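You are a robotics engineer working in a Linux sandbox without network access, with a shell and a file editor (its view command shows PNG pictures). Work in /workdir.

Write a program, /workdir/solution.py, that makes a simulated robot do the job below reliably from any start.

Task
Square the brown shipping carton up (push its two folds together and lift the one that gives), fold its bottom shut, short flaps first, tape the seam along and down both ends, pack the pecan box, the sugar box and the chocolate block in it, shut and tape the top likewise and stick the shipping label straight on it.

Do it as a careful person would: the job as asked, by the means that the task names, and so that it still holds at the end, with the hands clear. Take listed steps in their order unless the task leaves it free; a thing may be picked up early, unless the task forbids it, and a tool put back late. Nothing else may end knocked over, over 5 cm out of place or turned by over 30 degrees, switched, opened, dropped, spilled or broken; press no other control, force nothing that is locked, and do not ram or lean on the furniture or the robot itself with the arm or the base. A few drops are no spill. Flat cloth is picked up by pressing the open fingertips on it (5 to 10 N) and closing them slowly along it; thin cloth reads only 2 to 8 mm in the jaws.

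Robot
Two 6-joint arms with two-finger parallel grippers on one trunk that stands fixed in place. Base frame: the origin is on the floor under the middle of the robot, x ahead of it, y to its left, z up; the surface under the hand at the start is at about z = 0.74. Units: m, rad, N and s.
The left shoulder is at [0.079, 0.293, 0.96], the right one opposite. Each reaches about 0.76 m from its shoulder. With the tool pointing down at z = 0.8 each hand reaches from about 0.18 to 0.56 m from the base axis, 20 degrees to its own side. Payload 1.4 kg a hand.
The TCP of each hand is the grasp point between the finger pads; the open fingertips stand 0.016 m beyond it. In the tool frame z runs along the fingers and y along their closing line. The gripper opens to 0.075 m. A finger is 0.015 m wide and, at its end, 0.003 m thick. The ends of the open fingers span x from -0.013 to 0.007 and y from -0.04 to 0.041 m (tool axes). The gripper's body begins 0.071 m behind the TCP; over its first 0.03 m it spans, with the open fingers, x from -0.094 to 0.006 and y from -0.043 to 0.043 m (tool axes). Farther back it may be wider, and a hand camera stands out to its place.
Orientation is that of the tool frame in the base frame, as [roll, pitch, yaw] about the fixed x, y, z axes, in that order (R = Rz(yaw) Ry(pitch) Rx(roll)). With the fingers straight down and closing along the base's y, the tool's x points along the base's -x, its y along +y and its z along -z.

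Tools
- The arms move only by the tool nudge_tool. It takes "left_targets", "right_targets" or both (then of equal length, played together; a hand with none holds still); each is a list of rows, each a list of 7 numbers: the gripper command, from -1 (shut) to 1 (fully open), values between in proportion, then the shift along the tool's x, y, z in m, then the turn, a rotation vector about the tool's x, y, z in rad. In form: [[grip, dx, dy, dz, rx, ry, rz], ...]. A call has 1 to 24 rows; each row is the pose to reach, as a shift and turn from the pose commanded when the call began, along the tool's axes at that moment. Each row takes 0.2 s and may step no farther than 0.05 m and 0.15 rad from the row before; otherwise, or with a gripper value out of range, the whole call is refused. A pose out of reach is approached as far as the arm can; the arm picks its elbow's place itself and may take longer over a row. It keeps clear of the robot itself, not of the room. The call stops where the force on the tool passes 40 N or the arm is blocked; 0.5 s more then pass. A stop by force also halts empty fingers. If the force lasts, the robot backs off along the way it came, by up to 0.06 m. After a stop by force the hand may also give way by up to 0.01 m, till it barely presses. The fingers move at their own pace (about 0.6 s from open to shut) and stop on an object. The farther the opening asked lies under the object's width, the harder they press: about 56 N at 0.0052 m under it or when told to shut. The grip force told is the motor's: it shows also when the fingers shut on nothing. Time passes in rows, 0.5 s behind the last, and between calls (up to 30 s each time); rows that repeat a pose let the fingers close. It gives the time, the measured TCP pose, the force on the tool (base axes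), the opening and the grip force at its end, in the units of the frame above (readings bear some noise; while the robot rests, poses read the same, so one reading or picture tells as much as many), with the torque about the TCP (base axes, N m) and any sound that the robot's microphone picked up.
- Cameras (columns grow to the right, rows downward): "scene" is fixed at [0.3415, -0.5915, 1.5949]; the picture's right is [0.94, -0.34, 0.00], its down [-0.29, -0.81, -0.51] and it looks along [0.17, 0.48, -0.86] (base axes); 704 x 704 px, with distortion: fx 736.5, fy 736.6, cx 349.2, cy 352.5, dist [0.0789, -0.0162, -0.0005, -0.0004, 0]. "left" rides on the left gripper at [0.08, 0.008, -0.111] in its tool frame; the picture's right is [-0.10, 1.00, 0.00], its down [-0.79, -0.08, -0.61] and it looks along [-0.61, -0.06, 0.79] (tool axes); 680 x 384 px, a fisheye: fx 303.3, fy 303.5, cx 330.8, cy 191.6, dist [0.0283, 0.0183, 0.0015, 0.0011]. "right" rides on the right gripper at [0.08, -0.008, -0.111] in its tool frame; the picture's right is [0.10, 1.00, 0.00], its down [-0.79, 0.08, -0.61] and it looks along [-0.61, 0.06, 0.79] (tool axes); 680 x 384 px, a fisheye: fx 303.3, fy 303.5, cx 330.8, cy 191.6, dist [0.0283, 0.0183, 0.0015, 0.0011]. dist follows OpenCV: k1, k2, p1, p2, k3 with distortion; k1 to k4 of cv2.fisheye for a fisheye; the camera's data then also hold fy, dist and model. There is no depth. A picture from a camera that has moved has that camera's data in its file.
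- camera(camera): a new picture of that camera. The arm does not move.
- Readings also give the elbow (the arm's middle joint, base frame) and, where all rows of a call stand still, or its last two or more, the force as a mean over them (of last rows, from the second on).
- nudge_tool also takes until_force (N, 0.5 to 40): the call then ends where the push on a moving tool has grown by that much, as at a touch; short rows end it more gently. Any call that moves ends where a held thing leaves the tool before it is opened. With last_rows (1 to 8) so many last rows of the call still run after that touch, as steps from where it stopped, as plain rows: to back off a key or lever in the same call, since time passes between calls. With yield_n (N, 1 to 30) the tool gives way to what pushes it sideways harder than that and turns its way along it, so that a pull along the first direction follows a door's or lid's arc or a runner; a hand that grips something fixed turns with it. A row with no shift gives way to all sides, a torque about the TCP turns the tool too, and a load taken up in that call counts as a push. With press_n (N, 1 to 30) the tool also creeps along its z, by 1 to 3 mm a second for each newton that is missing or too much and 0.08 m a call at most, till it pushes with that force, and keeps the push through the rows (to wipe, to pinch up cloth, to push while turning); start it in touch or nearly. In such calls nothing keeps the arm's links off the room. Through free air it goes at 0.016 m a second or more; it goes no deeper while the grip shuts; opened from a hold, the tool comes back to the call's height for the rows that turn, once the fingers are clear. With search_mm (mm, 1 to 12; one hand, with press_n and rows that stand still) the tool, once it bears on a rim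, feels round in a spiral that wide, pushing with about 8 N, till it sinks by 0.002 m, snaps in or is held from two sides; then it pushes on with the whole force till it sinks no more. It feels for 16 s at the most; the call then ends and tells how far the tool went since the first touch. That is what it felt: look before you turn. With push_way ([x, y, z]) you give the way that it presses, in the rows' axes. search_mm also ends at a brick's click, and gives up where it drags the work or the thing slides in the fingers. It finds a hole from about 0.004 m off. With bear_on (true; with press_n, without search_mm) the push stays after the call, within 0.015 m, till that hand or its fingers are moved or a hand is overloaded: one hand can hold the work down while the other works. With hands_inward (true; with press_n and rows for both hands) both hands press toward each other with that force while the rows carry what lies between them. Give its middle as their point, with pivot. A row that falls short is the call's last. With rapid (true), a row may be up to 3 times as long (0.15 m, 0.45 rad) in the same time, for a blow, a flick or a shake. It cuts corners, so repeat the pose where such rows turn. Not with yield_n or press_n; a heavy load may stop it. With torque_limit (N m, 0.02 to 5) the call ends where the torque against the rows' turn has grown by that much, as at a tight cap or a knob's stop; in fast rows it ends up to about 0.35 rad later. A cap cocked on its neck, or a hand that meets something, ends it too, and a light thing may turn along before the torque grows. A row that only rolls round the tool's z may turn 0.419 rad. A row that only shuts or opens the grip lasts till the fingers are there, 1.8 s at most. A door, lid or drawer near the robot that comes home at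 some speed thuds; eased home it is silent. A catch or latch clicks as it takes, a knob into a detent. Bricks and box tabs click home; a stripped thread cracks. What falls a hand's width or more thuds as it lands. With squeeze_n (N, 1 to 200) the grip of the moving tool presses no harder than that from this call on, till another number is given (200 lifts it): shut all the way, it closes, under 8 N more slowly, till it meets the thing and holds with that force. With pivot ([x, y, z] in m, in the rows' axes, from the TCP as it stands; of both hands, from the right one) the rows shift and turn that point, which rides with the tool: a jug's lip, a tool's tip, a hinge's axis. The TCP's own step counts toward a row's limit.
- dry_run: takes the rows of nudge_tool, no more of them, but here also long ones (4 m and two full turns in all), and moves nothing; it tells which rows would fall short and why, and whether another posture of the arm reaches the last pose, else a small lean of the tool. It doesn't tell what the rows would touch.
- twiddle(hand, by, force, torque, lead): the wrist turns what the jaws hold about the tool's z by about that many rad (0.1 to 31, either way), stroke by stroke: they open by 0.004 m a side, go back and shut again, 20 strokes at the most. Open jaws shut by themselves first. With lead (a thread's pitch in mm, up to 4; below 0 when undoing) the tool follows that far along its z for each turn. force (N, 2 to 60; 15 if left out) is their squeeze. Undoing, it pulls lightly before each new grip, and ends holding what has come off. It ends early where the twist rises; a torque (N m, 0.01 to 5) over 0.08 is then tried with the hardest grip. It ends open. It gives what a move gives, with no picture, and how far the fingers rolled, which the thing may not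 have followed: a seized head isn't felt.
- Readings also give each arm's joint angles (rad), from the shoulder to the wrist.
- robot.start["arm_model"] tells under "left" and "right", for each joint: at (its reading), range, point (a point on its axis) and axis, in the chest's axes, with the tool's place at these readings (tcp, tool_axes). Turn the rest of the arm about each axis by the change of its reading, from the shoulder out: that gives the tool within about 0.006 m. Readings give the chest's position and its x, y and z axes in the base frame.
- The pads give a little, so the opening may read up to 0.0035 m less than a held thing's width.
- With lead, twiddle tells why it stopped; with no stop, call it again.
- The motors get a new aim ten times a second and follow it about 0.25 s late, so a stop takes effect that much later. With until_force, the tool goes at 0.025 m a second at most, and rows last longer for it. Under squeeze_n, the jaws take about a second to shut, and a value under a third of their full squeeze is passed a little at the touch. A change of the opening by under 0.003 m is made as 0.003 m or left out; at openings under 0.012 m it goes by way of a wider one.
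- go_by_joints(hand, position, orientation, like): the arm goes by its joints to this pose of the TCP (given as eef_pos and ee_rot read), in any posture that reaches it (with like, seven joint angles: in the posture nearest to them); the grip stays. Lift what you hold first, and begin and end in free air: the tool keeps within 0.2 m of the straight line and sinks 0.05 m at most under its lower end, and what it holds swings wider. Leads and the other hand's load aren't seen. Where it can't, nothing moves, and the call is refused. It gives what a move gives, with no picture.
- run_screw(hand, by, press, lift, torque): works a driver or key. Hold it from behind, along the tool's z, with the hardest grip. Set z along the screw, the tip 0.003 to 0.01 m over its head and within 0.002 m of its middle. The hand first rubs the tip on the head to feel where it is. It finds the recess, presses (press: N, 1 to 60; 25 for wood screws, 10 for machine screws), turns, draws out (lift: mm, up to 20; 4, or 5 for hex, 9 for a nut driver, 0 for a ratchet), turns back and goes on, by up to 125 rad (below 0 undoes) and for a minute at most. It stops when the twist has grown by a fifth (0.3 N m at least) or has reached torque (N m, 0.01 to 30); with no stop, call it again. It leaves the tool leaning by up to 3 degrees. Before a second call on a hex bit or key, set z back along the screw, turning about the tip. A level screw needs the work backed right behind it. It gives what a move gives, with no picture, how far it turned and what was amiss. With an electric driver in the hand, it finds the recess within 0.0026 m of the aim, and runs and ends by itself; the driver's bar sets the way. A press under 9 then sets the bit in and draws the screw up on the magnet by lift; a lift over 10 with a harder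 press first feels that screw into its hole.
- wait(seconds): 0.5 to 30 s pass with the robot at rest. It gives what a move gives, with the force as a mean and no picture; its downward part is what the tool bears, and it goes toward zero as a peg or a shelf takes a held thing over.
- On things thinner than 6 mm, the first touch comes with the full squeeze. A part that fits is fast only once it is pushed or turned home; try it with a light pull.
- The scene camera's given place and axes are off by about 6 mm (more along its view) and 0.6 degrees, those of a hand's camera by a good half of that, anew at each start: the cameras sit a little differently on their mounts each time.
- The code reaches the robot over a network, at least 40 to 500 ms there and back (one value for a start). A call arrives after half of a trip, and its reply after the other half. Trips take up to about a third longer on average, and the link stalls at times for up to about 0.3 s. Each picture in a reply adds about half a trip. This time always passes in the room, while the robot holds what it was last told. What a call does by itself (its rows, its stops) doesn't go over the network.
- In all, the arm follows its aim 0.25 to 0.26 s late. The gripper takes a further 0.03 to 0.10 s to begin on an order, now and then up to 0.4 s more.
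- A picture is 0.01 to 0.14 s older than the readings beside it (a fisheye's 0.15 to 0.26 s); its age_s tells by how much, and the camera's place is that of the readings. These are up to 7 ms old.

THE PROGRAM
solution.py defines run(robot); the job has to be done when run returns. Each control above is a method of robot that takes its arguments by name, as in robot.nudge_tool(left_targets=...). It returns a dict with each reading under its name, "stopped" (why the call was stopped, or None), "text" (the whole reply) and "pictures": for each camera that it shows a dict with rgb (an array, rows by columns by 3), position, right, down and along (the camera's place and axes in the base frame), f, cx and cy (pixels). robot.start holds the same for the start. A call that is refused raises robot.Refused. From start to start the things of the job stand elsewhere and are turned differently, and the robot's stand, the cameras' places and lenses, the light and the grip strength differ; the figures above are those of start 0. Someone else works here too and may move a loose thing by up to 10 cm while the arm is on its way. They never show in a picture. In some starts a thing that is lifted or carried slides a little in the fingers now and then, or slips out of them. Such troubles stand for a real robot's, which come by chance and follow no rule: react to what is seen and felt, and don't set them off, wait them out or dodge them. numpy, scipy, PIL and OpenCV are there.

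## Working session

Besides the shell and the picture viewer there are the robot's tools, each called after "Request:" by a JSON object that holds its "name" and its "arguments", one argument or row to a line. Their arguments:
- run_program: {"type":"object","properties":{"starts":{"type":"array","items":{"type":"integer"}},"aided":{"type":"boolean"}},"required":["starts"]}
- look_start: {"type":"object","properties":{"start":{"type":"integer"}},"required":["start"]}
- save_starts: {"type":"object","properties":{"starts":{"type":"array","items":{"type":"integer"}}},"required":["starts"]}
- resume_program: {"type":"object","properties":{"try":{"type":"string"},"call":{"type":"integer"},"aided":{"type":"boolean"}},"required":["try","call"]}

Start 0 reads:
time: 0.0
left_eef_pos: [0.3454, 0.1831, 0.9565]
left_ee_rot: [-3.141, -0.023, 3.142]
left_contact_force: [0.5, -0.8, 0.5]
left_torque: [0.0, -0.01, 0.0]
left_width: 0.075
left_gripper_force: 0.1
left_joint angles: [0.337, 0.318, 0.0, 1.552, 1.293, 1.562, 0.337]
left_elbow: [0.157, 0.2661, 1.2111]
right_eef_pos: [0.3077, -0.1291, 0.956]
right_ee_rot: [3.136, 0.0, -3.142]
right_contact_force: [1.0, -0.3, -0.8]
right_torque: [0.02, 0.02, -0.01]
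right_width: 0.075
right_gripper_force: 0.0
right_joint angles: [0.527, 0.251, 0.0, 1.635, 1.25, 1.566, 0.527]
right_elbow: [0.1339, -0.257, 1.2159]
chest position: [-0.0001, -0.0001, 0.96]
chest axes: [[1.0, 0.0, 0.0], [0.0, 1.0, 0.0], [0.0, 0.0, 1.0]]
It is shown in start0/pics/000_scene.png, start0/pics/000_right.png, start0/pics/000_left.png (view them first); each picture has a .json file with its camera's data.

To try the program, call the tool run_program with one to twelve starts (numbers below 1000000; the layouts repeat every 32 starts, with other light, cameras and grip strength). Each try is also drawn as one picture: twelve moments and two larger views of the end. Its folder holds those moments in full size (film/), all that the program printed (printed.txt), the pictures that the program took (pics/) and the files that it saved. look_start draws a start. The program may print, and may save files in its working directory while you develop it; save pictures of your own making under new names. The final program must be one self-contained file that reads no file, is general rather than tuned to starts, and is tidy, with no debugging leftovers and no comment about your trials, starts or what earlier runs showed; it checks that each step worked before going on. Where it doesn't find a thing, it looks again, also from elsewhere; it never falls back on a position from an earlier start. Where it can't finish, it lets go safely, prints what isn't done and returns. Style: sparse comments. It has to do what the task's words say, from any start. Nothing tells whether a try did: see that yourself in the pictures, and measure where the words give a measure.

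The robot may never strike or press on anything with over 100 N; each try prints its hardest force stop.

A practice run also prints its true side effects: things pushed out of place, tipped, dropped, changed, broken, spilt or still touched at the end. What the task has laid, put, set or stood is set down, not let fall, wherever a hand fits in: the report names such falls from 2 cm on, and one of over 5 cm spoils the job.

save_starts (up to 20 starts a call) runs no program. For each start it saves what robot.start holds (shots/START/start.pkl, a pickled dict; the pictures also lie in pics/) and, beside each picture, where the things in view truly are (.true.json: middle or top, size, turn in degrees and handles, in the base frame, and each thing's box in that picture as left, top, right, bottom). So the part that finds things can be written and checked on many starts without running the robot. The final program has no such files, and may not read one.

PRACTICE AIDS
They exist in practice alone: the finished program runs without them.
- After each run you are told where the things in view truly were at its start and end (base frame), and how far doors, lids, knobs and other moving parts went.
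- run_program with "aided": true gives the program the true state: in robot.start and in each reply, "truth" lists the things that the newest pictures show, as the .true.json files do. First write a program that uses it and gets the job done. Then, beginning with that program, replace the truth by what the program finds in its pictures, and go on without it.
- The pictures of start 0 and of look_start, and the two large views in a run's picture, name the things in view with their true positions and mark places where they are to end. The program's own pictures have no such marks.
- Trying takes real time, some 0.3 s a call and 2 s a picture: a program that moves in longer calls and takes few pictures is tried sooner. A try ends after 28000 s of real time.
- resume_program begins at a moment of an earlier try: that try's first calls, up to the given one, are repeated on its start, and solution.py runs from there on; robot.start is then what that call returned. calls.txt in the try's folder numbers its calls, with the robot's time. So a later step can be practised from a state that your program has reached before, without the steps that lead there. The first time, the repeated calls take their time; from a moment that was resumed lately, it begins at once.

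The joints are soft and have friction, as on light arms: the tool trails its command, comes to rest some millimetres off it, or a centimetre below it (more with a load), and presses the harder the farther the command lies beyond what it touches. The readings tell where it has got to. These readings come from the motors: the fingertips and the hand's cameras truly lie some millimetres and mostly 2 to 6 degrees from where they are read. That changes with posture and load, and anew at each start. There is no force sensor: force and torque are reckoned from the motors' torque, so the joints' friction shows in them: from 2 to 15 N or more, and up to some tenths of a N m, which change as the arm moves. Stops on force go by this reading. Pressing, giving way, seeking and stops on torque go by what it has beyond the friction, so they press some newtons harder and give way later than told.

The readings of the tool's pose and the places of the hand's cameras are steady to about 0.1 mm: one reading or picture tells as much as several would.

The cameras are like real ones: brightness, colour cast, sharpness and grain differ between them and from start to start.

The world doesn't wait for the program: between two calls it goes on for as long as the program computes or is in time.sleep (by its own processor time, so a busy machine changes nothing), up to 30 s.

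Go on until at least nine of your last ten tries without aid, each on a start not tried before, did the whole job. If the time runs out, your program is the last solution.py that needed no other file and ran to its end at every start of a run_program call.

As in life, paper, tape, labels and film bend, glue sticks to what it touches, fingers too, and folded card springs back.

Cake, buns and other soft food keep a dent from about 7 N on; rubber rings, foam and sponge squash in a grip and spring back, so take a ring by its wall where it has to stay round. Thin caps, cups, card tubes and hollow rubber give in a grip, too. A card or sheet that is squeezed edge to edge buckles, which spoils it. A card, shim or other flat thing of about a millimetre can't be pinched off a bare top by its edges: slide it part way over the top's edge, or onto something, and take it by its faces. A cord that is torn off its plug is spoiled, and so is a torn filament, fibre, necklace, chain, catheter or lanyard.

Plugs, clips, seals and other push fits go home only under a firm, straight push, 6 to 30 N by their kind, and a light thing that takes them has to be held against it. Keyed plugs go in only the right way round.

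```bash
cd /workdir; ls -laR . | head -50; cat start0/pics/*.json; nproc; free -g; python3 -V
```

```text
.:
total 16
drwxr-xr-x  4 agent agent 4096 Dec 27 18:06 .
drwxr-xr-x 22 root  root  4096 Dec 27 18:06 ..
drwxr-xr-x  2 agent agent 4096 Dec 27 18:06 pics
drwxr-xr-x  3 agent agent 4096 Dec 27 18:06 start0

./pics:
total 8
drwxr-xr-x 2 agent agent 4096 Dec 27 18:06 .
drwxr-xr-x 4 agent agent 4096 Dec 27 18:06 ..

./start0:
total 12
drwxr-xr-x 3 agent agent 4096 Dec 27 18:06 .
drwxr-xr-x 4 agent agent 4096 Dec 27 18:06 ..
drwxr-xr-x 2 agent agent 4096 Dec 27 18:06 pics

./start0/pics:
total 1432
drwxr-xr-x 2 agent agent   4096 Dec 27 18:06 .
drwxr-xr-x 3 agent agent   4096 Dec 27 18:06 ..
-rw-r--r-- 1 agent agent    273 Jan  1  1970 000_left.json
-rw-r--r-- 1 agent agent 406134 Jan  1  1970 000_left.png
-rw-r--r-- 1 agent agent    273 Jan  1  1970 000_right.json
-rw-r--r-- 1 agent agent 398111 Jan  1  1970 000_right.png
-rw-r--r-- 1 agent agent    278 Jan  1  1970 000_scene.json
-rw-r--r-- 1 agent agent 631182 Jan  1  1970 000_scene.png
{"position": [0.2671, 0.1907, 1.069], "right": [0.0958, 0.9954, -0.0039], "down": [0.7995, -0.0746, 0.5961], "along": [0.593, -0.0603, -0.8029], "f": 303.3, "cx": 330.8, "cy": 191.6, "fy": 303.5, "dist": [0.0283, 0.0183, 0.0015, 0.0011], "model": "fisheye", "age_s": 0.241}{"position": [0.2284, -0.1375, 1.0668], "right": [-0.099, 0.9951, 0.0042], "down": [0.7855, 0.0755, 0.6142], "along": [0.6109, 0.0642, -0.7891], "f": 303.3, "cx": 330.8, "cy": 191.6, "fy": 303.5, "dist": [0.0283, 0.0183, 0.0015, 0.0011], "model": "fisheye", "age_s": 0.241}{"position": [0.3415, -0.5915, 1.5949], "right": [0.9418, -0.3361, 0.0], "down": [-0.2897, -0.8118, -0.5069], "along": [0.1704, 0.4774, -0.862], "f": 736.5, "cx": 349.2, "cy": 352.5, "fy": 736.6, "dist":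 [0.0789, -0.0162, -0.0005, -0.0004, 0], "model": "radial", "age_s": 0.111}2
               total        used        free      shared  buff/cache   available
Mem:               3           0           3           0           0           3
Swap:              0           0           0
Python 3.13.15
```

View /workdir/start0/pics/000_scene.png

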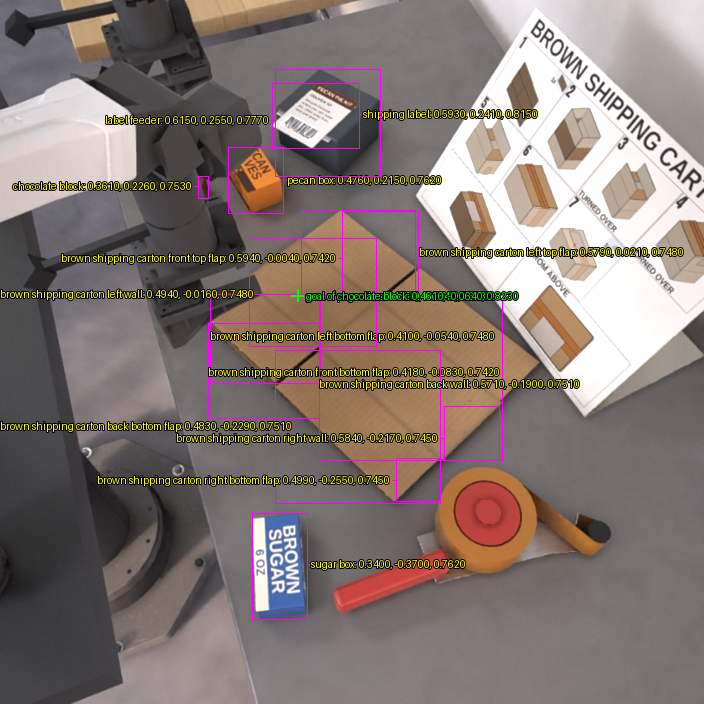

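View /workdir/start0/pics/000_right.png

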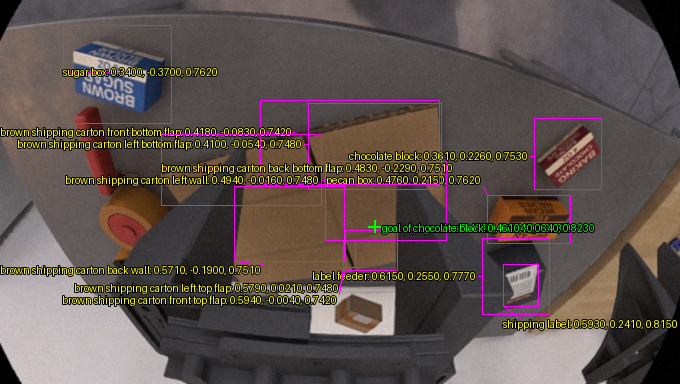

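View /workdir/start0/pics/000_left.png

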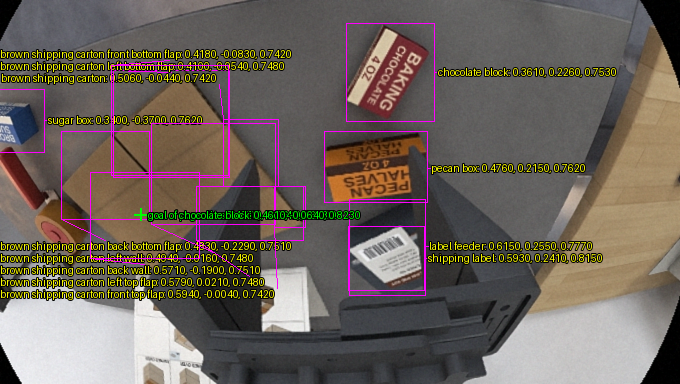

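Request:
{"name": "save_starts", "arguments": {
  "starts": [0,1,2,3,4,5,6,7,8,9,10,11,12,13,14,15]
}}

```text
shots/0: start.pkl, pics/000_scene.true.json, pics/000_right.true.json, pics/000_left.true.json
shots/1: start.pkl, pics/000_scene.true.json, pics/000_right.true.json, pics/000_left.true.json
shots/2: start.pkl, pics/000_scene.true.json, pics/000_right.true.json, pics/000_left.true.json
shots/3: start.pkl, pics/000_scene.true.json, pics/000_right.true.json, pics/000_left.true.json
shots/4: start.pkl, pics/000_scene.true.json, pics/000_right.true.json, pics/000_left.true.json
shots/5: start.pkl, pics/000_scene.true.json, pics/000_right.true.json, pics/000_left.true.json
shots/6: start.pkl, pics/000_scene.true.json, pics/000_right.true.json, pics/000_left.true.json
shots/7: start.pkl, pics/000_scene.true.json, pics/000_right.true.json, pics/000_left.true.json
shots/8: start.pkl, pics/000_scene.true.json, pics/000_right.true.json, pics/000_left.true.json
shots/9: start.pkl, pics/000_scene.true.json, pics/000_right.true.json, pics/000_left.true.json
shots/10: start.pkl, pics/000_scene.true.json, pics/000_right.true.json, pics/000_left.true.json
shots/11: start.pkl, pics/000_scene.true.json, pics/000_right.true.json, pics/000_left.true.json
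shots/12: start.pkl, pics/000_scene.true.json, pics/000_right.true.json, pics/000_left.true.json
shots/13: start.pkl, pics/000_scene.true.json, pics/000_right.true.json, pics/000_left.true.json
shots/14: start.pkl, pics/000_scene.true.json, pics/000_right.true.json, pics/000_left.true.json
shots/15: start.pkl, pics/000_scene.true.json, pics/000_right.true.json, pics/000_left.true.json
```

Request:
{"name": "save_starts", "arguments": {
  "starts": [16,17,18,19,20,21,22,23,24,25,26,27,28,29,30,31]
}}

```text
shots/16: start.pkl, pics/000_scene.true.json, pics/000_right.true.json, pics/000_left.true.json
shots/17: start.pkl, pics/000_scene.true.json, pics/000_right.true.json, pics/000_left.true.json
shots/18: start.pkl, pics/000_scene.true.json, pics/000_right.true.json, pics/000_left.true.json
shots/19: start.pkl, pics/000_scene.true.json, pics/000_right.true.json, pics/000_left.true.json
shots/20: start.pkl, pics/000_scene.true.json, pics/000_right.true.json, pics/000_left.true.json
shots/21: start.pkl, pics/000_scene.true.json, pics/000_right.true.json, pics/000_left.true.json
shots/22: start.pkl, pics/000_scene.true.json, pics/000_right.true.json, pics/000_left.true.json
shots/23: start.pkl, pics/000_scene.true.json, pics/000_right.true.json, pics/000_left.true.json
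shots/24: start.pkl, pics/000_scene.true.json, pics/000_right.true.json, pics/000_left.true.json
shots/25: start.pkl, pics/000_scene.true.json, pics/000_right.true.json, pics/000_left.true.json
shots/26: start.pkl, pics/000_scene.true.json, pics/000_right.true.json, pics/000_left.true.json
shots/27: start.pkl, pics/000_scene.true.json, pics/000_right.true.json, pics/000_left.true.json
shots/28: start.pkl, pics/000_scene.true.json, pics/000_right.true.json, pics/000_left.true.json
shots/29: start.pkl, pics/000_scene.true.json, pics/000_right.true.json, pics/000_left.true.json
shots/30: start.pkl, pics/000_scene.true.json, pics/000_right.true.json, pics/000_left.true.json
shots/31: start.pkl, pics/000_scene.true.json, pics/000_right.true.json, pics/000_left.true.json
```

```bash
cd /workdir; ls -R shots/0; cat shots/0/pics/000_scene.true.json; echo; python3 -c "
import pickle
d=pickle.load(open('shots/0/start.pkl','rb'))
for k,v in d.items():
    if k=='pictures':
        for c,p in v.items(): print(c,{a:(b if a!='rgb' else b.shape) for a,b in p.items()})
    else: print(k,':',v)
"; pip list 2>/dev/null; which gcc g++ cc
```

```text
shots/0:
pics
start.pkl

shots/0/pics:
000_left.json
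000_left.png
000_left.true.json
000_right.json
000_right.png
000_right.true.json
000_scene.json
000_scene.png
000_scene.true.json
{"time_s": 0.0, "things": [{"name": "brown shipping carton", "centre": [0.506, -0.044, 0.742], "size": [0.22, 0.111, 0.004], "yaw": -66.0, "tilt": 0, "foot_top_z": [0.74, 0.743]}, {"name": "pecan box", "centre": [0.476, 0.215, 0.762], "size": [0.115, 0.055, 0.045], "yaw": -82.0, "tilt": 0, "foot_top_z": [0.74, 0.785], "box": [228, 147, 283, 213]}, {"name": "brown shipping carton inside", "top": [0.461, -0.064, 0.823], "size": [0.208, 0.148], "yaw": -66.0}, {"name": "sugar box", "centre": [0.34, -0.37, 0.762], "size": [0.1, 0.052, 0.044], "yaw": -104.0, "tilt": 0, "foot_top_z": [0.74, 0.784], "box": [252, 513, 307, 619]}, {"name": "chocolate block", "centre": [0.361, 0.226, 0.753], "size": [0.085, 0.05, 0.026], "yaw": -29.0, "tilt": 0, "foot_top_z": [0.74, 0.766], "box": [198, 176, 208, 198]}, {"name": "shipping label", "centre": [0.593, 0.241, 0.815], "size": [0.076, 0.114, 0.0], "yaw": -57.0, "tilt": 0, "foot_top_z": [0.814, 0.816], "box": [272, 83, 359, 148]}, {"name": "brown shipping carton left bottom flap", "centre": [0.41, -0.054, 0.748], "handles": [[0.391, -0.09, 0.749]], "moves": "turns", "axis": [0.41, -0.91, 0.03], "pivot": [0.447, -0.037, 0.748], "now": 0.0, "shut_open": [90.0, 0.0], "box": [210, 294, 320, 383]}, {"name": "brown shipping carton front bottom flap", "centre": [0.418, -0.083, 0.742], "handles": [[0.374, -0.063, 0.742]], "moves": "turns", "axis": [-0.41, 0.91, 0.0], "pivot": [0.455, -0.066, 0.742], "now": 0.0, "shut_open": [90.0, 0.0], "box": [208, 323, 319, 418]}, {"name": "brown shipping carton back bottom flap", "centre": [0.483, -0.229, 0.751], "handles": [[0.468, -0.275, 0.751]], "moves": "turns", "axis": [0.41, -0.91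, 0.0], "pivot": [0.52, -0.212, 0.751], "now": 0.0, "shut_open": [90.0, 0.0], "box": [275, 350, 440, 503]}, {"name": "brown shipping carton left wall", "centre": [0.494, -0.016, 0.748], "moves": "turns", "axis": [-0.91, -0.41, 0.0], "pivot": [0.527, -0.089, 0.749], "now": 2.0, "shut_open": [90.0, 0.0], "box": [249, 238, 376, 346]}, {"name": "brown shipping carton right bottom flap", "centre": [0.499, -0.255, 0.745], "handles": [[0.459, -0.244, 0.744]], "moves": "turns", "axis": [-0.41, 0.91, -0.03], "pivot": [0.536, -0.238, 0.745], "now": -0.0, "shut_open": [90.0, 0.0], "box": [396, 458, 440, 501]}, {"name": "label feeder", "centre": [0.615, 0.255, 0.777], "size": [0.12, 0.118, 0.075], "yaw": -57.0, "tilt": 0, "foot_top_z": [0.74, 0.815], "box": [275, 69, 380, 176]}, {"name": "brown shipping carton back wall", "centre": [0.571, -0.19, 0.751], "moves": "turns", "axis": [-0.91, -0.41, 0.0], "pivot": [0.616, -0.29, 0.749], "now": 178.0, "shut_open": [90.0, 0.0], "box": [319, 299, 502, 460]}, {"name": "brown shipping carton left top flap", "centre": [0.579, 0.021, 0.748], "handles": [[0.608, 0.035, 0.748]], "moves": "turns", "axis": [-0.41, 0.91, -0.03], "pivot": [0.541, 0.005, 0.748], "now": 0.0, "shut_open": [90.0, 0.0], "box": [301, 210, 415, 300]}, {"name": "brown shipping carton right wall", "centre": [0.584, -0.217, 0.745], "moves": "turns", "axis": [-0.91, -0.41, 0.0], "pivot": [0.551, -0.144, 0.743], "now": 2.0, "shut_open": [90.0, 0.0], "box": [444, 406, 499, 460]}, {"name": "brown shipping carton front top flap", "centre": [0.594, -0.004, 0.742], "handles": [[0.624, 0.009, 0.742]], "moves": "turns", "axis": [0.41, -0.91, 0.0], "pivot": [0.557, -0.021, 0.742], "now": 0.0, "shut_open": [90.0, 0.0], "box": [342, 211, 418, 300]}]}
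stopped : None
text : time: 0.0
left_eef_pos: [0.3454, 0.1831, 0.9565]
left_ee_rot: [-3.141, -0.023, 3.142]
left_contact_force: [0.5, -0.8, 0.5]
left_torque: [0.0, -0.01, 0.0]
left_width: 0.075
left_gripper_force: 0.1
left_joint angles: [0.337, 0.318, 0.0, 1.552, 1.293, 1.562, 0.337]
left_elbow: [0.157, 0.2661, 1.2111]
right_eef_pos: [0.3077, -0.1291, 0.956]
right_ee_rot: [3.136, 0.0, -3.142]
right_contact_force: [1.0, -0.3, -0.8]
right_torque: [0.02, 0.02, -0.01]
right_width: 0.075
right_gripper_force: 0.0
right_joint angles: [0.527, 0.251, 0.0, 1.635, 1.25, 1.566, 0.527]
right_elbow: [0.1339, -0.257, 1.2159]
chest position: [-0.0001, -0.0001, 0.96]
chest axes: [[1.0, 0.0, 0.0], [0.0, 1.0, 0.0], [0.0, 0.0, 1.0]]
time : 0.0
left_eef_pos : [0.3454, 0.1831, 0.9565]
left_ee_rot : [-3.141, -0.023, 3.142]
left_contact_force : [0.5, -0.8, 0.5]
left_torque : [0.0, -0.01, 0.0]
left_width : 0.075
left_gripper_force : 0.1
left_joint angles : [0.337, 0.318, 0.0, 1.552, 1.293, 1.562, 0.337]
left_elbow : [0.157, 0.2661, 1.2111]
right_eef_pos : [0.3077, -0.1291, 0.956]
right_ee_rot : [3.136, 0.0, -3.142]
right_contact_force : [1.0, -0.3, -0.8]
right_torque : [0.02, 0.02, -0.01]
right_width : 0.075
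right_gripper_force : 0.0
right_joint angles : [0.527, 0.251, 0.0, 1.635, 1.25, 1.566, 0.527]
right_elbow : [0.1339, -0.257, 1.2159]
chest position : [-0.0001, -0.0001, 0.96]
chest axes : [[1.0, 0.0, 0.0], [0.0, 1.0, 0.0], [0.0, 0.0, 1.0]]
scene {'position': array([ 0.3415, -0.5915,  1.5949]), 'right': array([ 0.9418, -0.3361,  0.    ]), 'down': array([-0.2897, -0.8118, -0.5069]), 'along': array([ 0.1704,  0.4774, -0.862 ]), 'f': 736.5, 'cx': 349.2, 'cy': 352.5, 'fy': 736.6, 'dist': array([ 0.0789, -0.0162, -0.0005, -0.0004,  0.    ]), 'model': 'radial', 'age_s': 0.111, 'rgb': (704, 704, 3)}
right {'position': array([ 0.2284, -0.1375,  1.0668]), 'right': array([-0.099 ,  0.9951,  0.0042]), 'down': array([0.7855, 0.0755, 0.6142]), 'along': array([ 0.6109,  0.0642, -0.7891]), 'f': 303.3, 'cx': 330.8, 'cy': 191.6, 'fy': 303.5, 'dist': array([0.0283, 0.0183, 0.0015, 0.0011]), 'model': 'fisheye', 'age_s': 0.241, 'rgb': (384, 680, 3)}
left {'position': array([0.2671, 0.1907, 1.069 ]), 'right': array([ 0.0958,  0.9954, -0.0039]), 'down': array([ 0.7995, -0.0746,  0.5961]), 'along': array([ 0.593 , -0.0603, -0.8029]), 'f': 303.3, 'cx': 330.8, 'cy': 191.6, 'fy': 303.5, 'dist': array([0.0283, 0.0183, 0.0015, 0.0011]), 'model': 'fisheye', 'age_s': 0.241, 'rgb': (384, 680, 3)}
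arm_model : {'left': {'at': [0.33702, 0.31852, 0.0, 1.55073, 1.29294, 1.56294, 0.33755], 'range': [[-2.58309, 3.01942], [-1.53589, 2.05949], [0.0, 0.0], [0.03491, 3.05433], [-1.53589, 1.53589], [0.03491, 3.10669], [-2.05949, 2.05949]], 'point': [[0.06, 0.3, -0.0409], [0.0789, 0.2934, 0.0], [0.0789, 0.2934, 0.0], [0.1569, 0.266, 0.2507], [0.3945, 0.1827, 0.236], [0.4304, 0.1702, 0.1612], [0.3923, 0.1832, 0.1267]], 'axis': [[0.0, 0.0, -1.0], [0.3307, 0.9437, 0.0], [0.0, 0.0, 0.0], [0.3307, 0.9437, 0.0], [0.3307, 0.9437, 0.0], [0.9435, -0.3307, -0.0207], [0.0221, 0.0006, 0.9998]], 'slides': [False, False, False, False, False, False, False], 'tcp': [0.3454, 0.1831, -0.0033], 'tool_axes': [[-0.9998, -0.0005, 0.0221], [-0.0006, 1.0, -0.0006], [-0.0221, -0.0006, -0.9998]]}, 'right': {'at': [0.52779, 0.25203, 0.0, 1.6359, 1.25035, 1.56608, 0.52761], 'range': [[-2.58309, 3.01942], [-1.53589, 2.05949], [0.0, 0.0], [0.03491, 3.05433], [-1.53589, 1.53589], [0.03491, 3.10669], [-2.05949, 2.05949]], 'point': [[0.06, -0.3, -0.0409], [0.0773, -0.2899, 0.0], [0.0773, -0.2899, 0.0], [0.1341, -0.2568, 0.2557], [0.3514, -0.1301, 0.2363], [0.3857, -0.1101, 0.1624], [0.3516, -0.1298, 0.127]], 'axis': [[0.0, 0.0, 1.0], [-0.5037, 0.8639, 0.0], [0.0, 0.0, 0.0], [-0.5037, 0.8639, 0.0], [-0.5037, 0.8639, 0.0], [-0.8639, -0.5037, -0.0033], [0.0004, 0.0058, -1.0]], 'slides': [False, False, False, False, False, False, False], 'tcp': [0.3077, -0.129, -0.004], 'tool_axes': [[-1.0, -0.0002, -0.0005], [-0.0002, 1.0, 0.0058], [0.0004, 0.0058, -1.0]]}}which: no gcc in (/usr/local/sbin:/usr/local/bin:/usr/sbin:/usr/bin:/sbin:/bin)
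which: no g++ in (/usr/local/sbin:/usr/local/bin:/usr/sbin:/usr/bin:/sbin:/bin)
which: no cc in (/usr/local/sbin:/usr/local/bin:/usr/sbin:/usr/bin:/sbin:/bin)
```

```bash
cd /workdir; python3 -c "
import json
d=json.load(open('shots/0/pics/000_scene.true.json'))
for t in d['things']: print(t)
import cv2,scipy,numpy,PIL
print(cv2.__version__,scipy.__version__,numpy.__version__,PIL.__version__)
try:
    import matplotlib; print('mpl')
except Exception as e: print(e)
from PIL import Image
for k in range(2):
    W=Image.new('RGB',(1760,1760))
    for i in range(16):
        im=Image.open(f'shots/{i+16*k}/pics/000_scene.png').resize((440,440),Image.LANCZOS)
        W.paste(im,((i%4)*440,(i//4)*440))
    W.save(f'/tmp/m{k}.png')
Image.open('shots/0/pics/000_scene.png').resize((1408,1408),Image.LANCZOS).save('/tmp/s0.png')
"; python3 -m pip list 2>/dev/null
```

```text
{'name': 'brown shipping carton', 'centre': [0.506, -0.044, 0.742], 'size': [0.22, 0.111, 0.004], 'yaw': -66.0, 'tilt': 0, 'foot_top_z': [0.74, 0.743]}
{'name': 'pecan box', 'centre': [0.476, 0.215, 0.762], 'size': [0.115, 0.055, 0.045], 'yaw': -82.0, 'tilt': 0, 'foot_top_z': [0.74, 0.785], 'box': [228, 147, 283, 213]}
{'name': 'brown shipping carton inside', 'top': [0.461, -0.064, 0.823], 'size': [0.208, 0.148], 'yaw': -66.0}
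{'name': 'sugar box', 'centre': [0.34, -0.37, 0.762], 'size': [0.1, 0.052, 0.044], 'yaw': -104.0, 'tilt': 0, 'foot_top_z': [0.74, 0.784], 'box': [252, 513, 307, 619]}
{'name': 'chocolate block', 'centre': [0.361, 0.226, 0.753], 'size': [0.085, 0.05, 0.026], 'yaw': -29.0, 'tilt': 0, 'foot_top_z': [0.74, 0.766], 'box': [198, 176, 208, 198]}
{'name': 'shipping label', 'centre': [0.593, 0.241, 0.815], 'size': [0.076, 0.114, 0.0], 'yaw': -57.0, 'tilt': 0, 'foot_top_z': [0.814, 0.816], 'box': [272, 83, 359, 148]}
{'name': 'brown shipping carton left bottom flap', 'centre': [0.41, -0.054, 0.748], 'handles': [[0.391, -0.09, 0.749]], 'moves': 'turns', 'axis': [0.41, -0.91, 0.03], 'pivot': [0.447, -0.037, 0.748], 'now': 0.0, 'shut_open': [90.0, 0.0], 'box': [210, 294, 320, 383]}
{'name': 'brown shipping carton front bottom flap', 'centre': [0.418, -0.083, 0.742], 'handles': [[0.374, -0.063, 0.742]], 'moves': 'turns', 'axis': [-0.41, 0.91, 0.0], 'pivot': [0.455, -0.066, 0.742], 'now': 0.0, 'shut_open': [90.0, 0.0], 'box': [208, 323, 319, 418]}
{'name': 'brown shipping carton back bottom flap', 'centre': [0.483, -0.229, 0.751], 'handles': [[0.468, -0.275, 0.751]], 'moves': 'turns', 'axis': [0.41, -0.91, 0.0], 'pivot': [0.52, -0.212, 0.751], 'now': 0.0, 'shut_open': [90.0, 0.0], 'box': [275, 350, 440, 503]}
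{'name': 'brown shipping carton left wall', 'centre': [0.494, -0.016, 0.748], 'moves': 'turns', 'axis': [-0.91, -0.41, 0.0], 'pivot': [0.527, -0.089, 0.749], 'now': 2.0, 'shut_open': [90.0, 0.0], 'box': [249, 238, 376, 346]}
{'name': 'brown shipping carton right bottom flap', 'centre': [0.499, -0.255, 0.745], 'handles': [[0.459, -0.244, 0.744]], 'moves': 'turns', 'axis': [-0.41, 0.91, -0.03], 'pivot': [0.536, -0.238, 0.745], 'now': -0.0, 'shut_open': [90.0, 0.0], 'box': [396, 458, 440, 501]}
{'name': 'label feeder', 'centre': [0.615, 0.255, 0.777], 'size': [0.12, 0.118, 0.075], 'yaw': -57.0, 'tilt': 0, 'foot_top_z': [0.74, 0.815], 'box': [275, 69, 380, 176]}
{'name': 'brown shipping carton back wall', 'centre': [0.571, -0.19, 0.751], 'moves': 'turns', 'axis': [-0.91, -0.41, 0.0], 'pivot': [0.616, -0.29, 0.749], 'now': 178.0, 'shut_open': [90.0, 0.0], 'box': [319, 299, 502, 460]}
{'name': 'brown shipping carton left top flap', 'centre': [0.579, 0.021, 0.748], 'handles': [[0.608, 0.035, 0.748]], 'moves': 'turns', 'axis': [-0.41, 0.91, -0.03], 'pivot': [0.541, 0.005, 0.748], 'now': 0.0, 'shut_open': [90.0, 0.0], 'box': [301, 210, 415, 300]}
{'name': 'brown shipping carton right wall', 'centre': [0.584, -0.217, 0.745], 'moves': 'turns', 'axis': [-0.91, -0.41, 0.0], 'pivot': [0.551, -0.144, 0.743], 'now': 2.0, 'shut_open': [90.0, 0.0], 'box': [444, 406, 499, 460]}
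{'name': 'brown shipping carton front top flap', 'centre': [0.594, -0.004, 0.742], 'handles': [[0.624, 0.009, 0.742]], 'moves': 'turns', 'axis': [0.41, -0.91, 0.0], 'pivot': [0.557, -0.021, 0.742], 'now': 0.0, 'shut_open': [90.0, 0.0], 'box': [342, 211, 418, 300]}
4.12.0 1.16.1 2.3.5 12.3.0
No module named 'matplotlib'
```

View /tmp/s0.png

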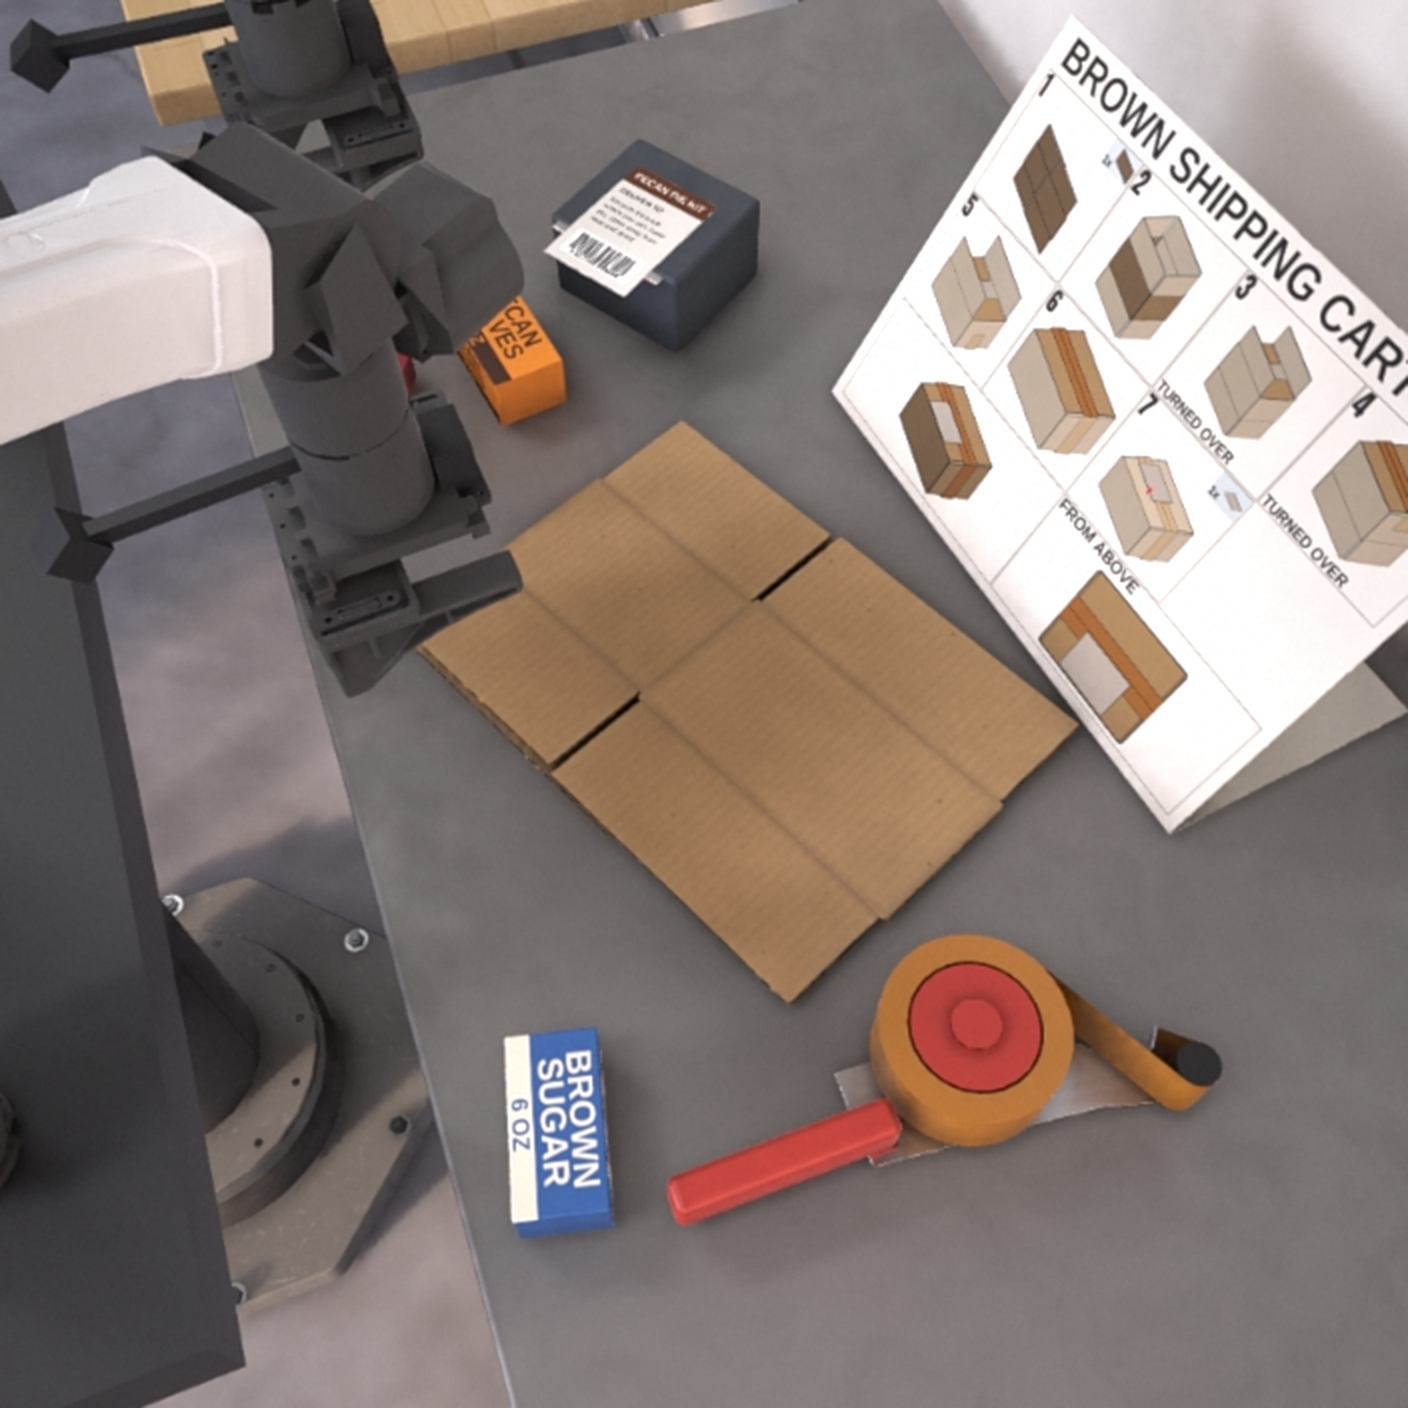

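View /tmp/m0.png

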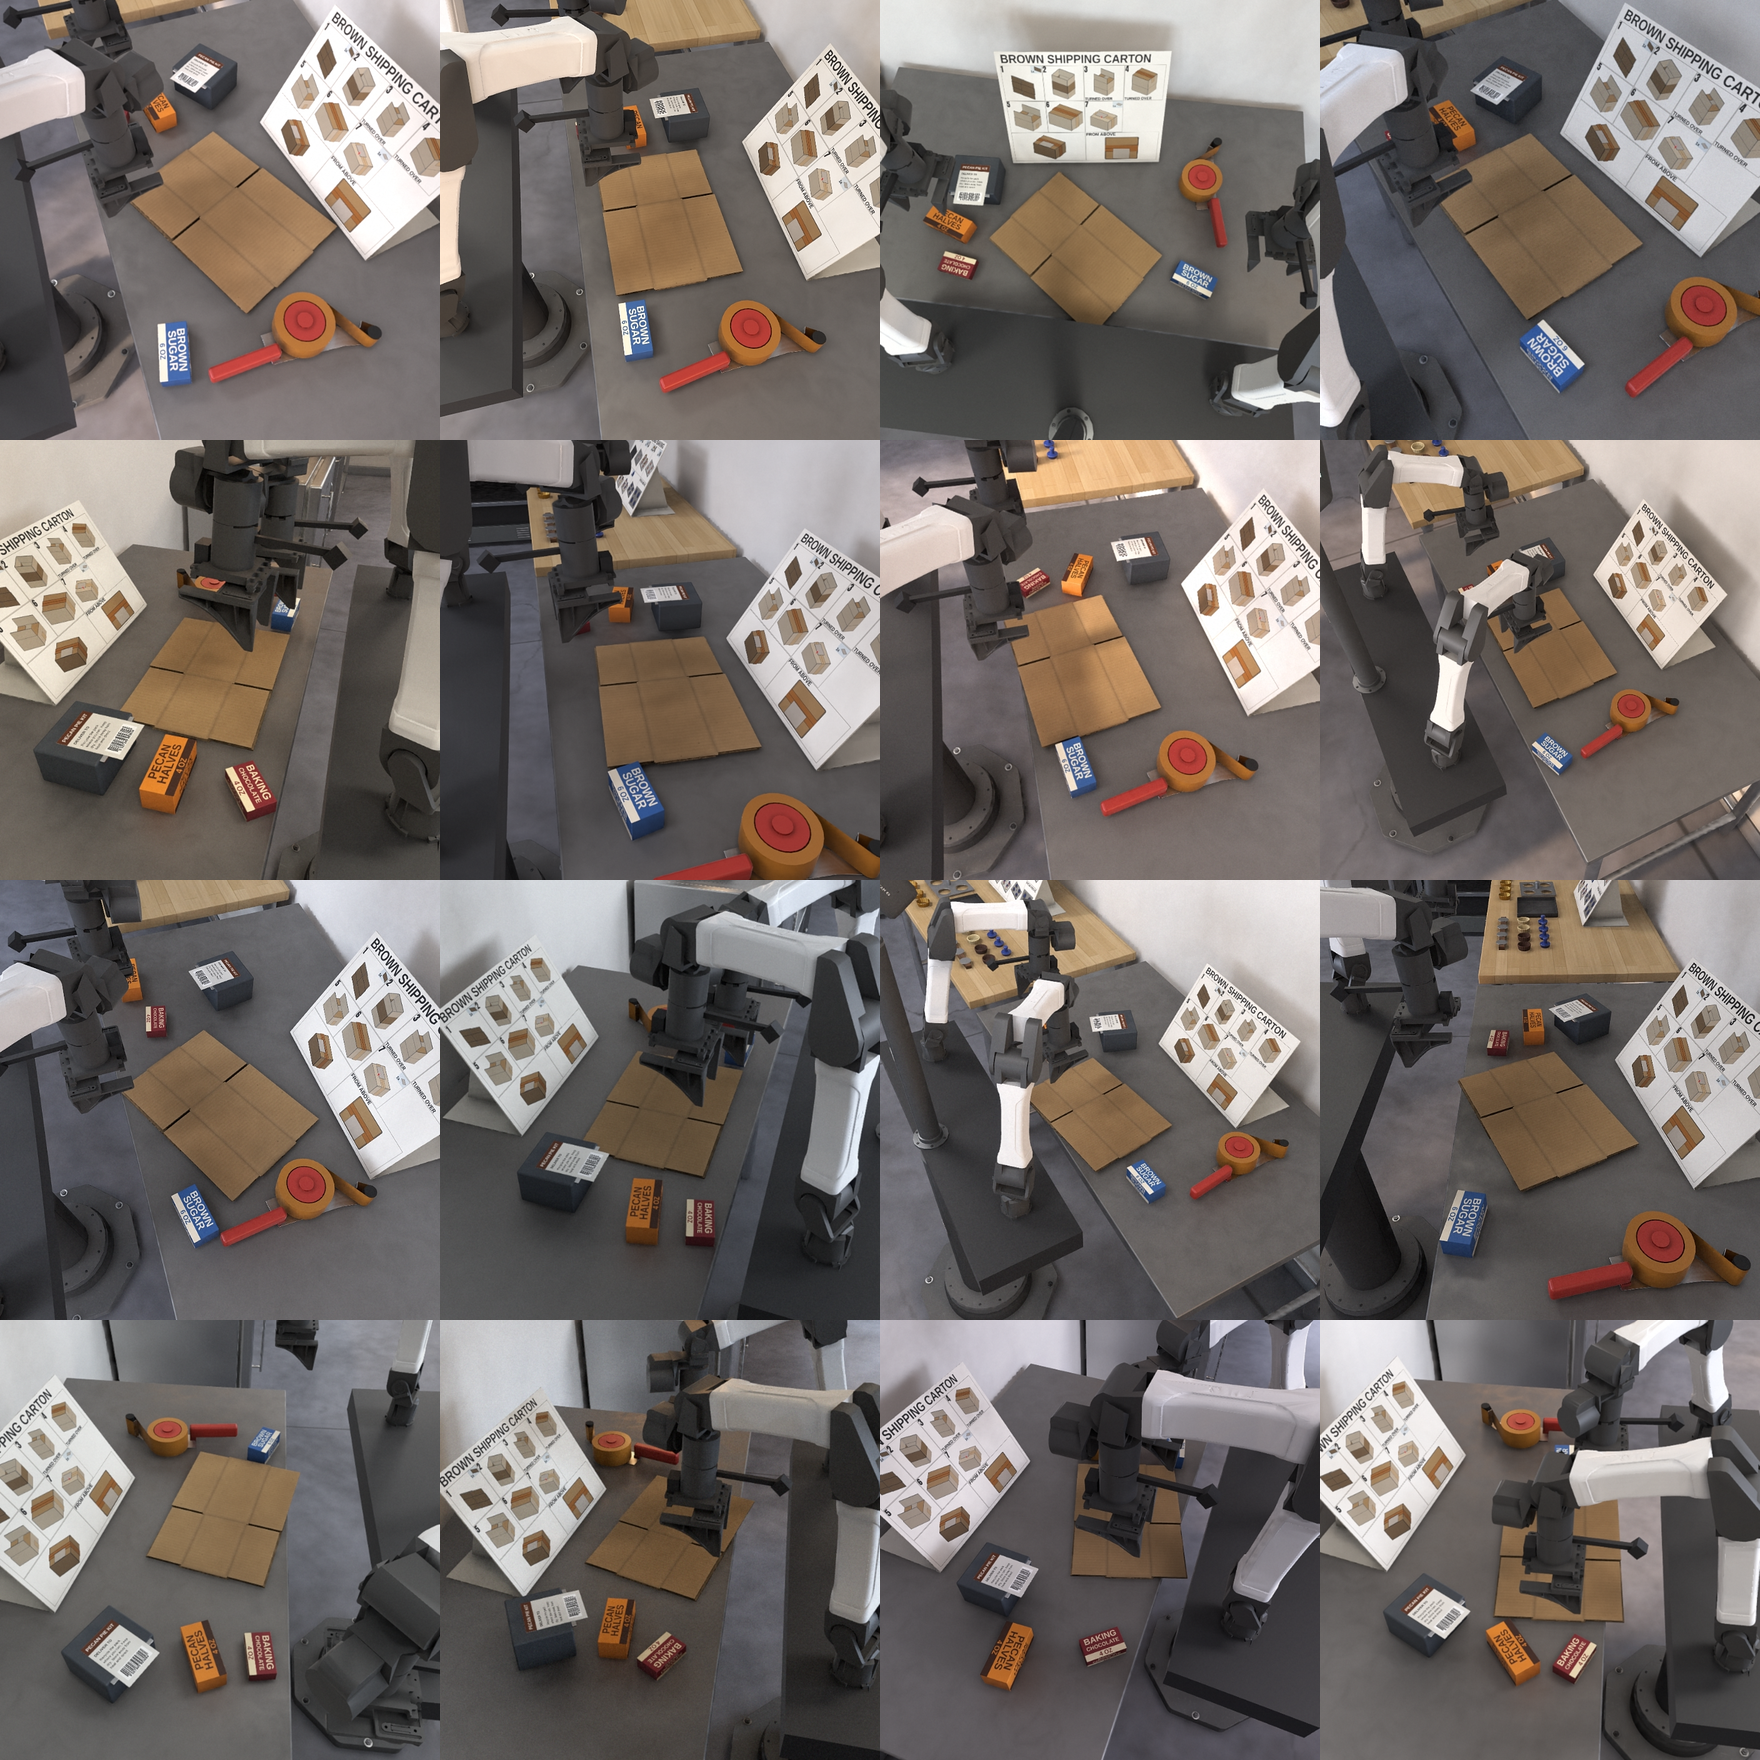

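```bash
cd /workdir; python3 -c "
import json,pickle,numpy as np
from PIL import Image
Image.open('shots/2/pics/000_scene.png').crop((170,70,470,270)).resize((1500,1000),Image.LANCZOS).save('/tmp/s2.png')
for i in range(32):
    T={}
    for c in ['scene','left','right']:
        for t in json.load(open(f'shots/{i}/pics/000_{c}.true.json'))['things']: T[t['name']]=t
    d=pickle.load(open(f'shots/{i}/start.pkl','rb'))
    s=f'{i:2d} '
    for n in ['brown shipping carton','pecan box','sugar box','chocolate block','shipping label']:
        t=T.get(n)
        s+= f'{n[:3]} {t[\"centre\"][0]:.3f} {t[\"centre\"][1]:.3f} {t[\"yaw\"]:.0f} | ' if t else 'none | '
    print(s, np.round(d['pictures']['scene']['position'],2), round(d['pictures']['scene']['f']), d['chest position'][2], T['brown shipping carton']['size'],T['brown shipping carton']['foot_top_z'])
    if i==0: N=set(T)
    N|=set(T)
print(N)
"
```

```text
 0 bro 0.506 -0.044 -66 | pec 0.476 0.215 -82 | sug 0.340 -0.370 -104 | cho 0.361 0.226 -29 | shi 0.593 0.241 -57 |  [ 0.34 -0.59  1.59] 736 0.96 [0.22, 0.111, 0.004] [0.74, 0.743]Traceback (most recent call last):
  File "<string>", line 14, in <module>
    print(s, np.round(d['pictures']['scene']['position'],2), round(d['pictures']['scene']['f']), d['chest position'][2], T['brown shipping carton']['size'],T['brown shipping carton']['foot_top_z'])
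                                                                                                                         ~^^^^^^^^^^^^^^^^^^^^^^^^^
KeyError: 'brown shipping carton'
```

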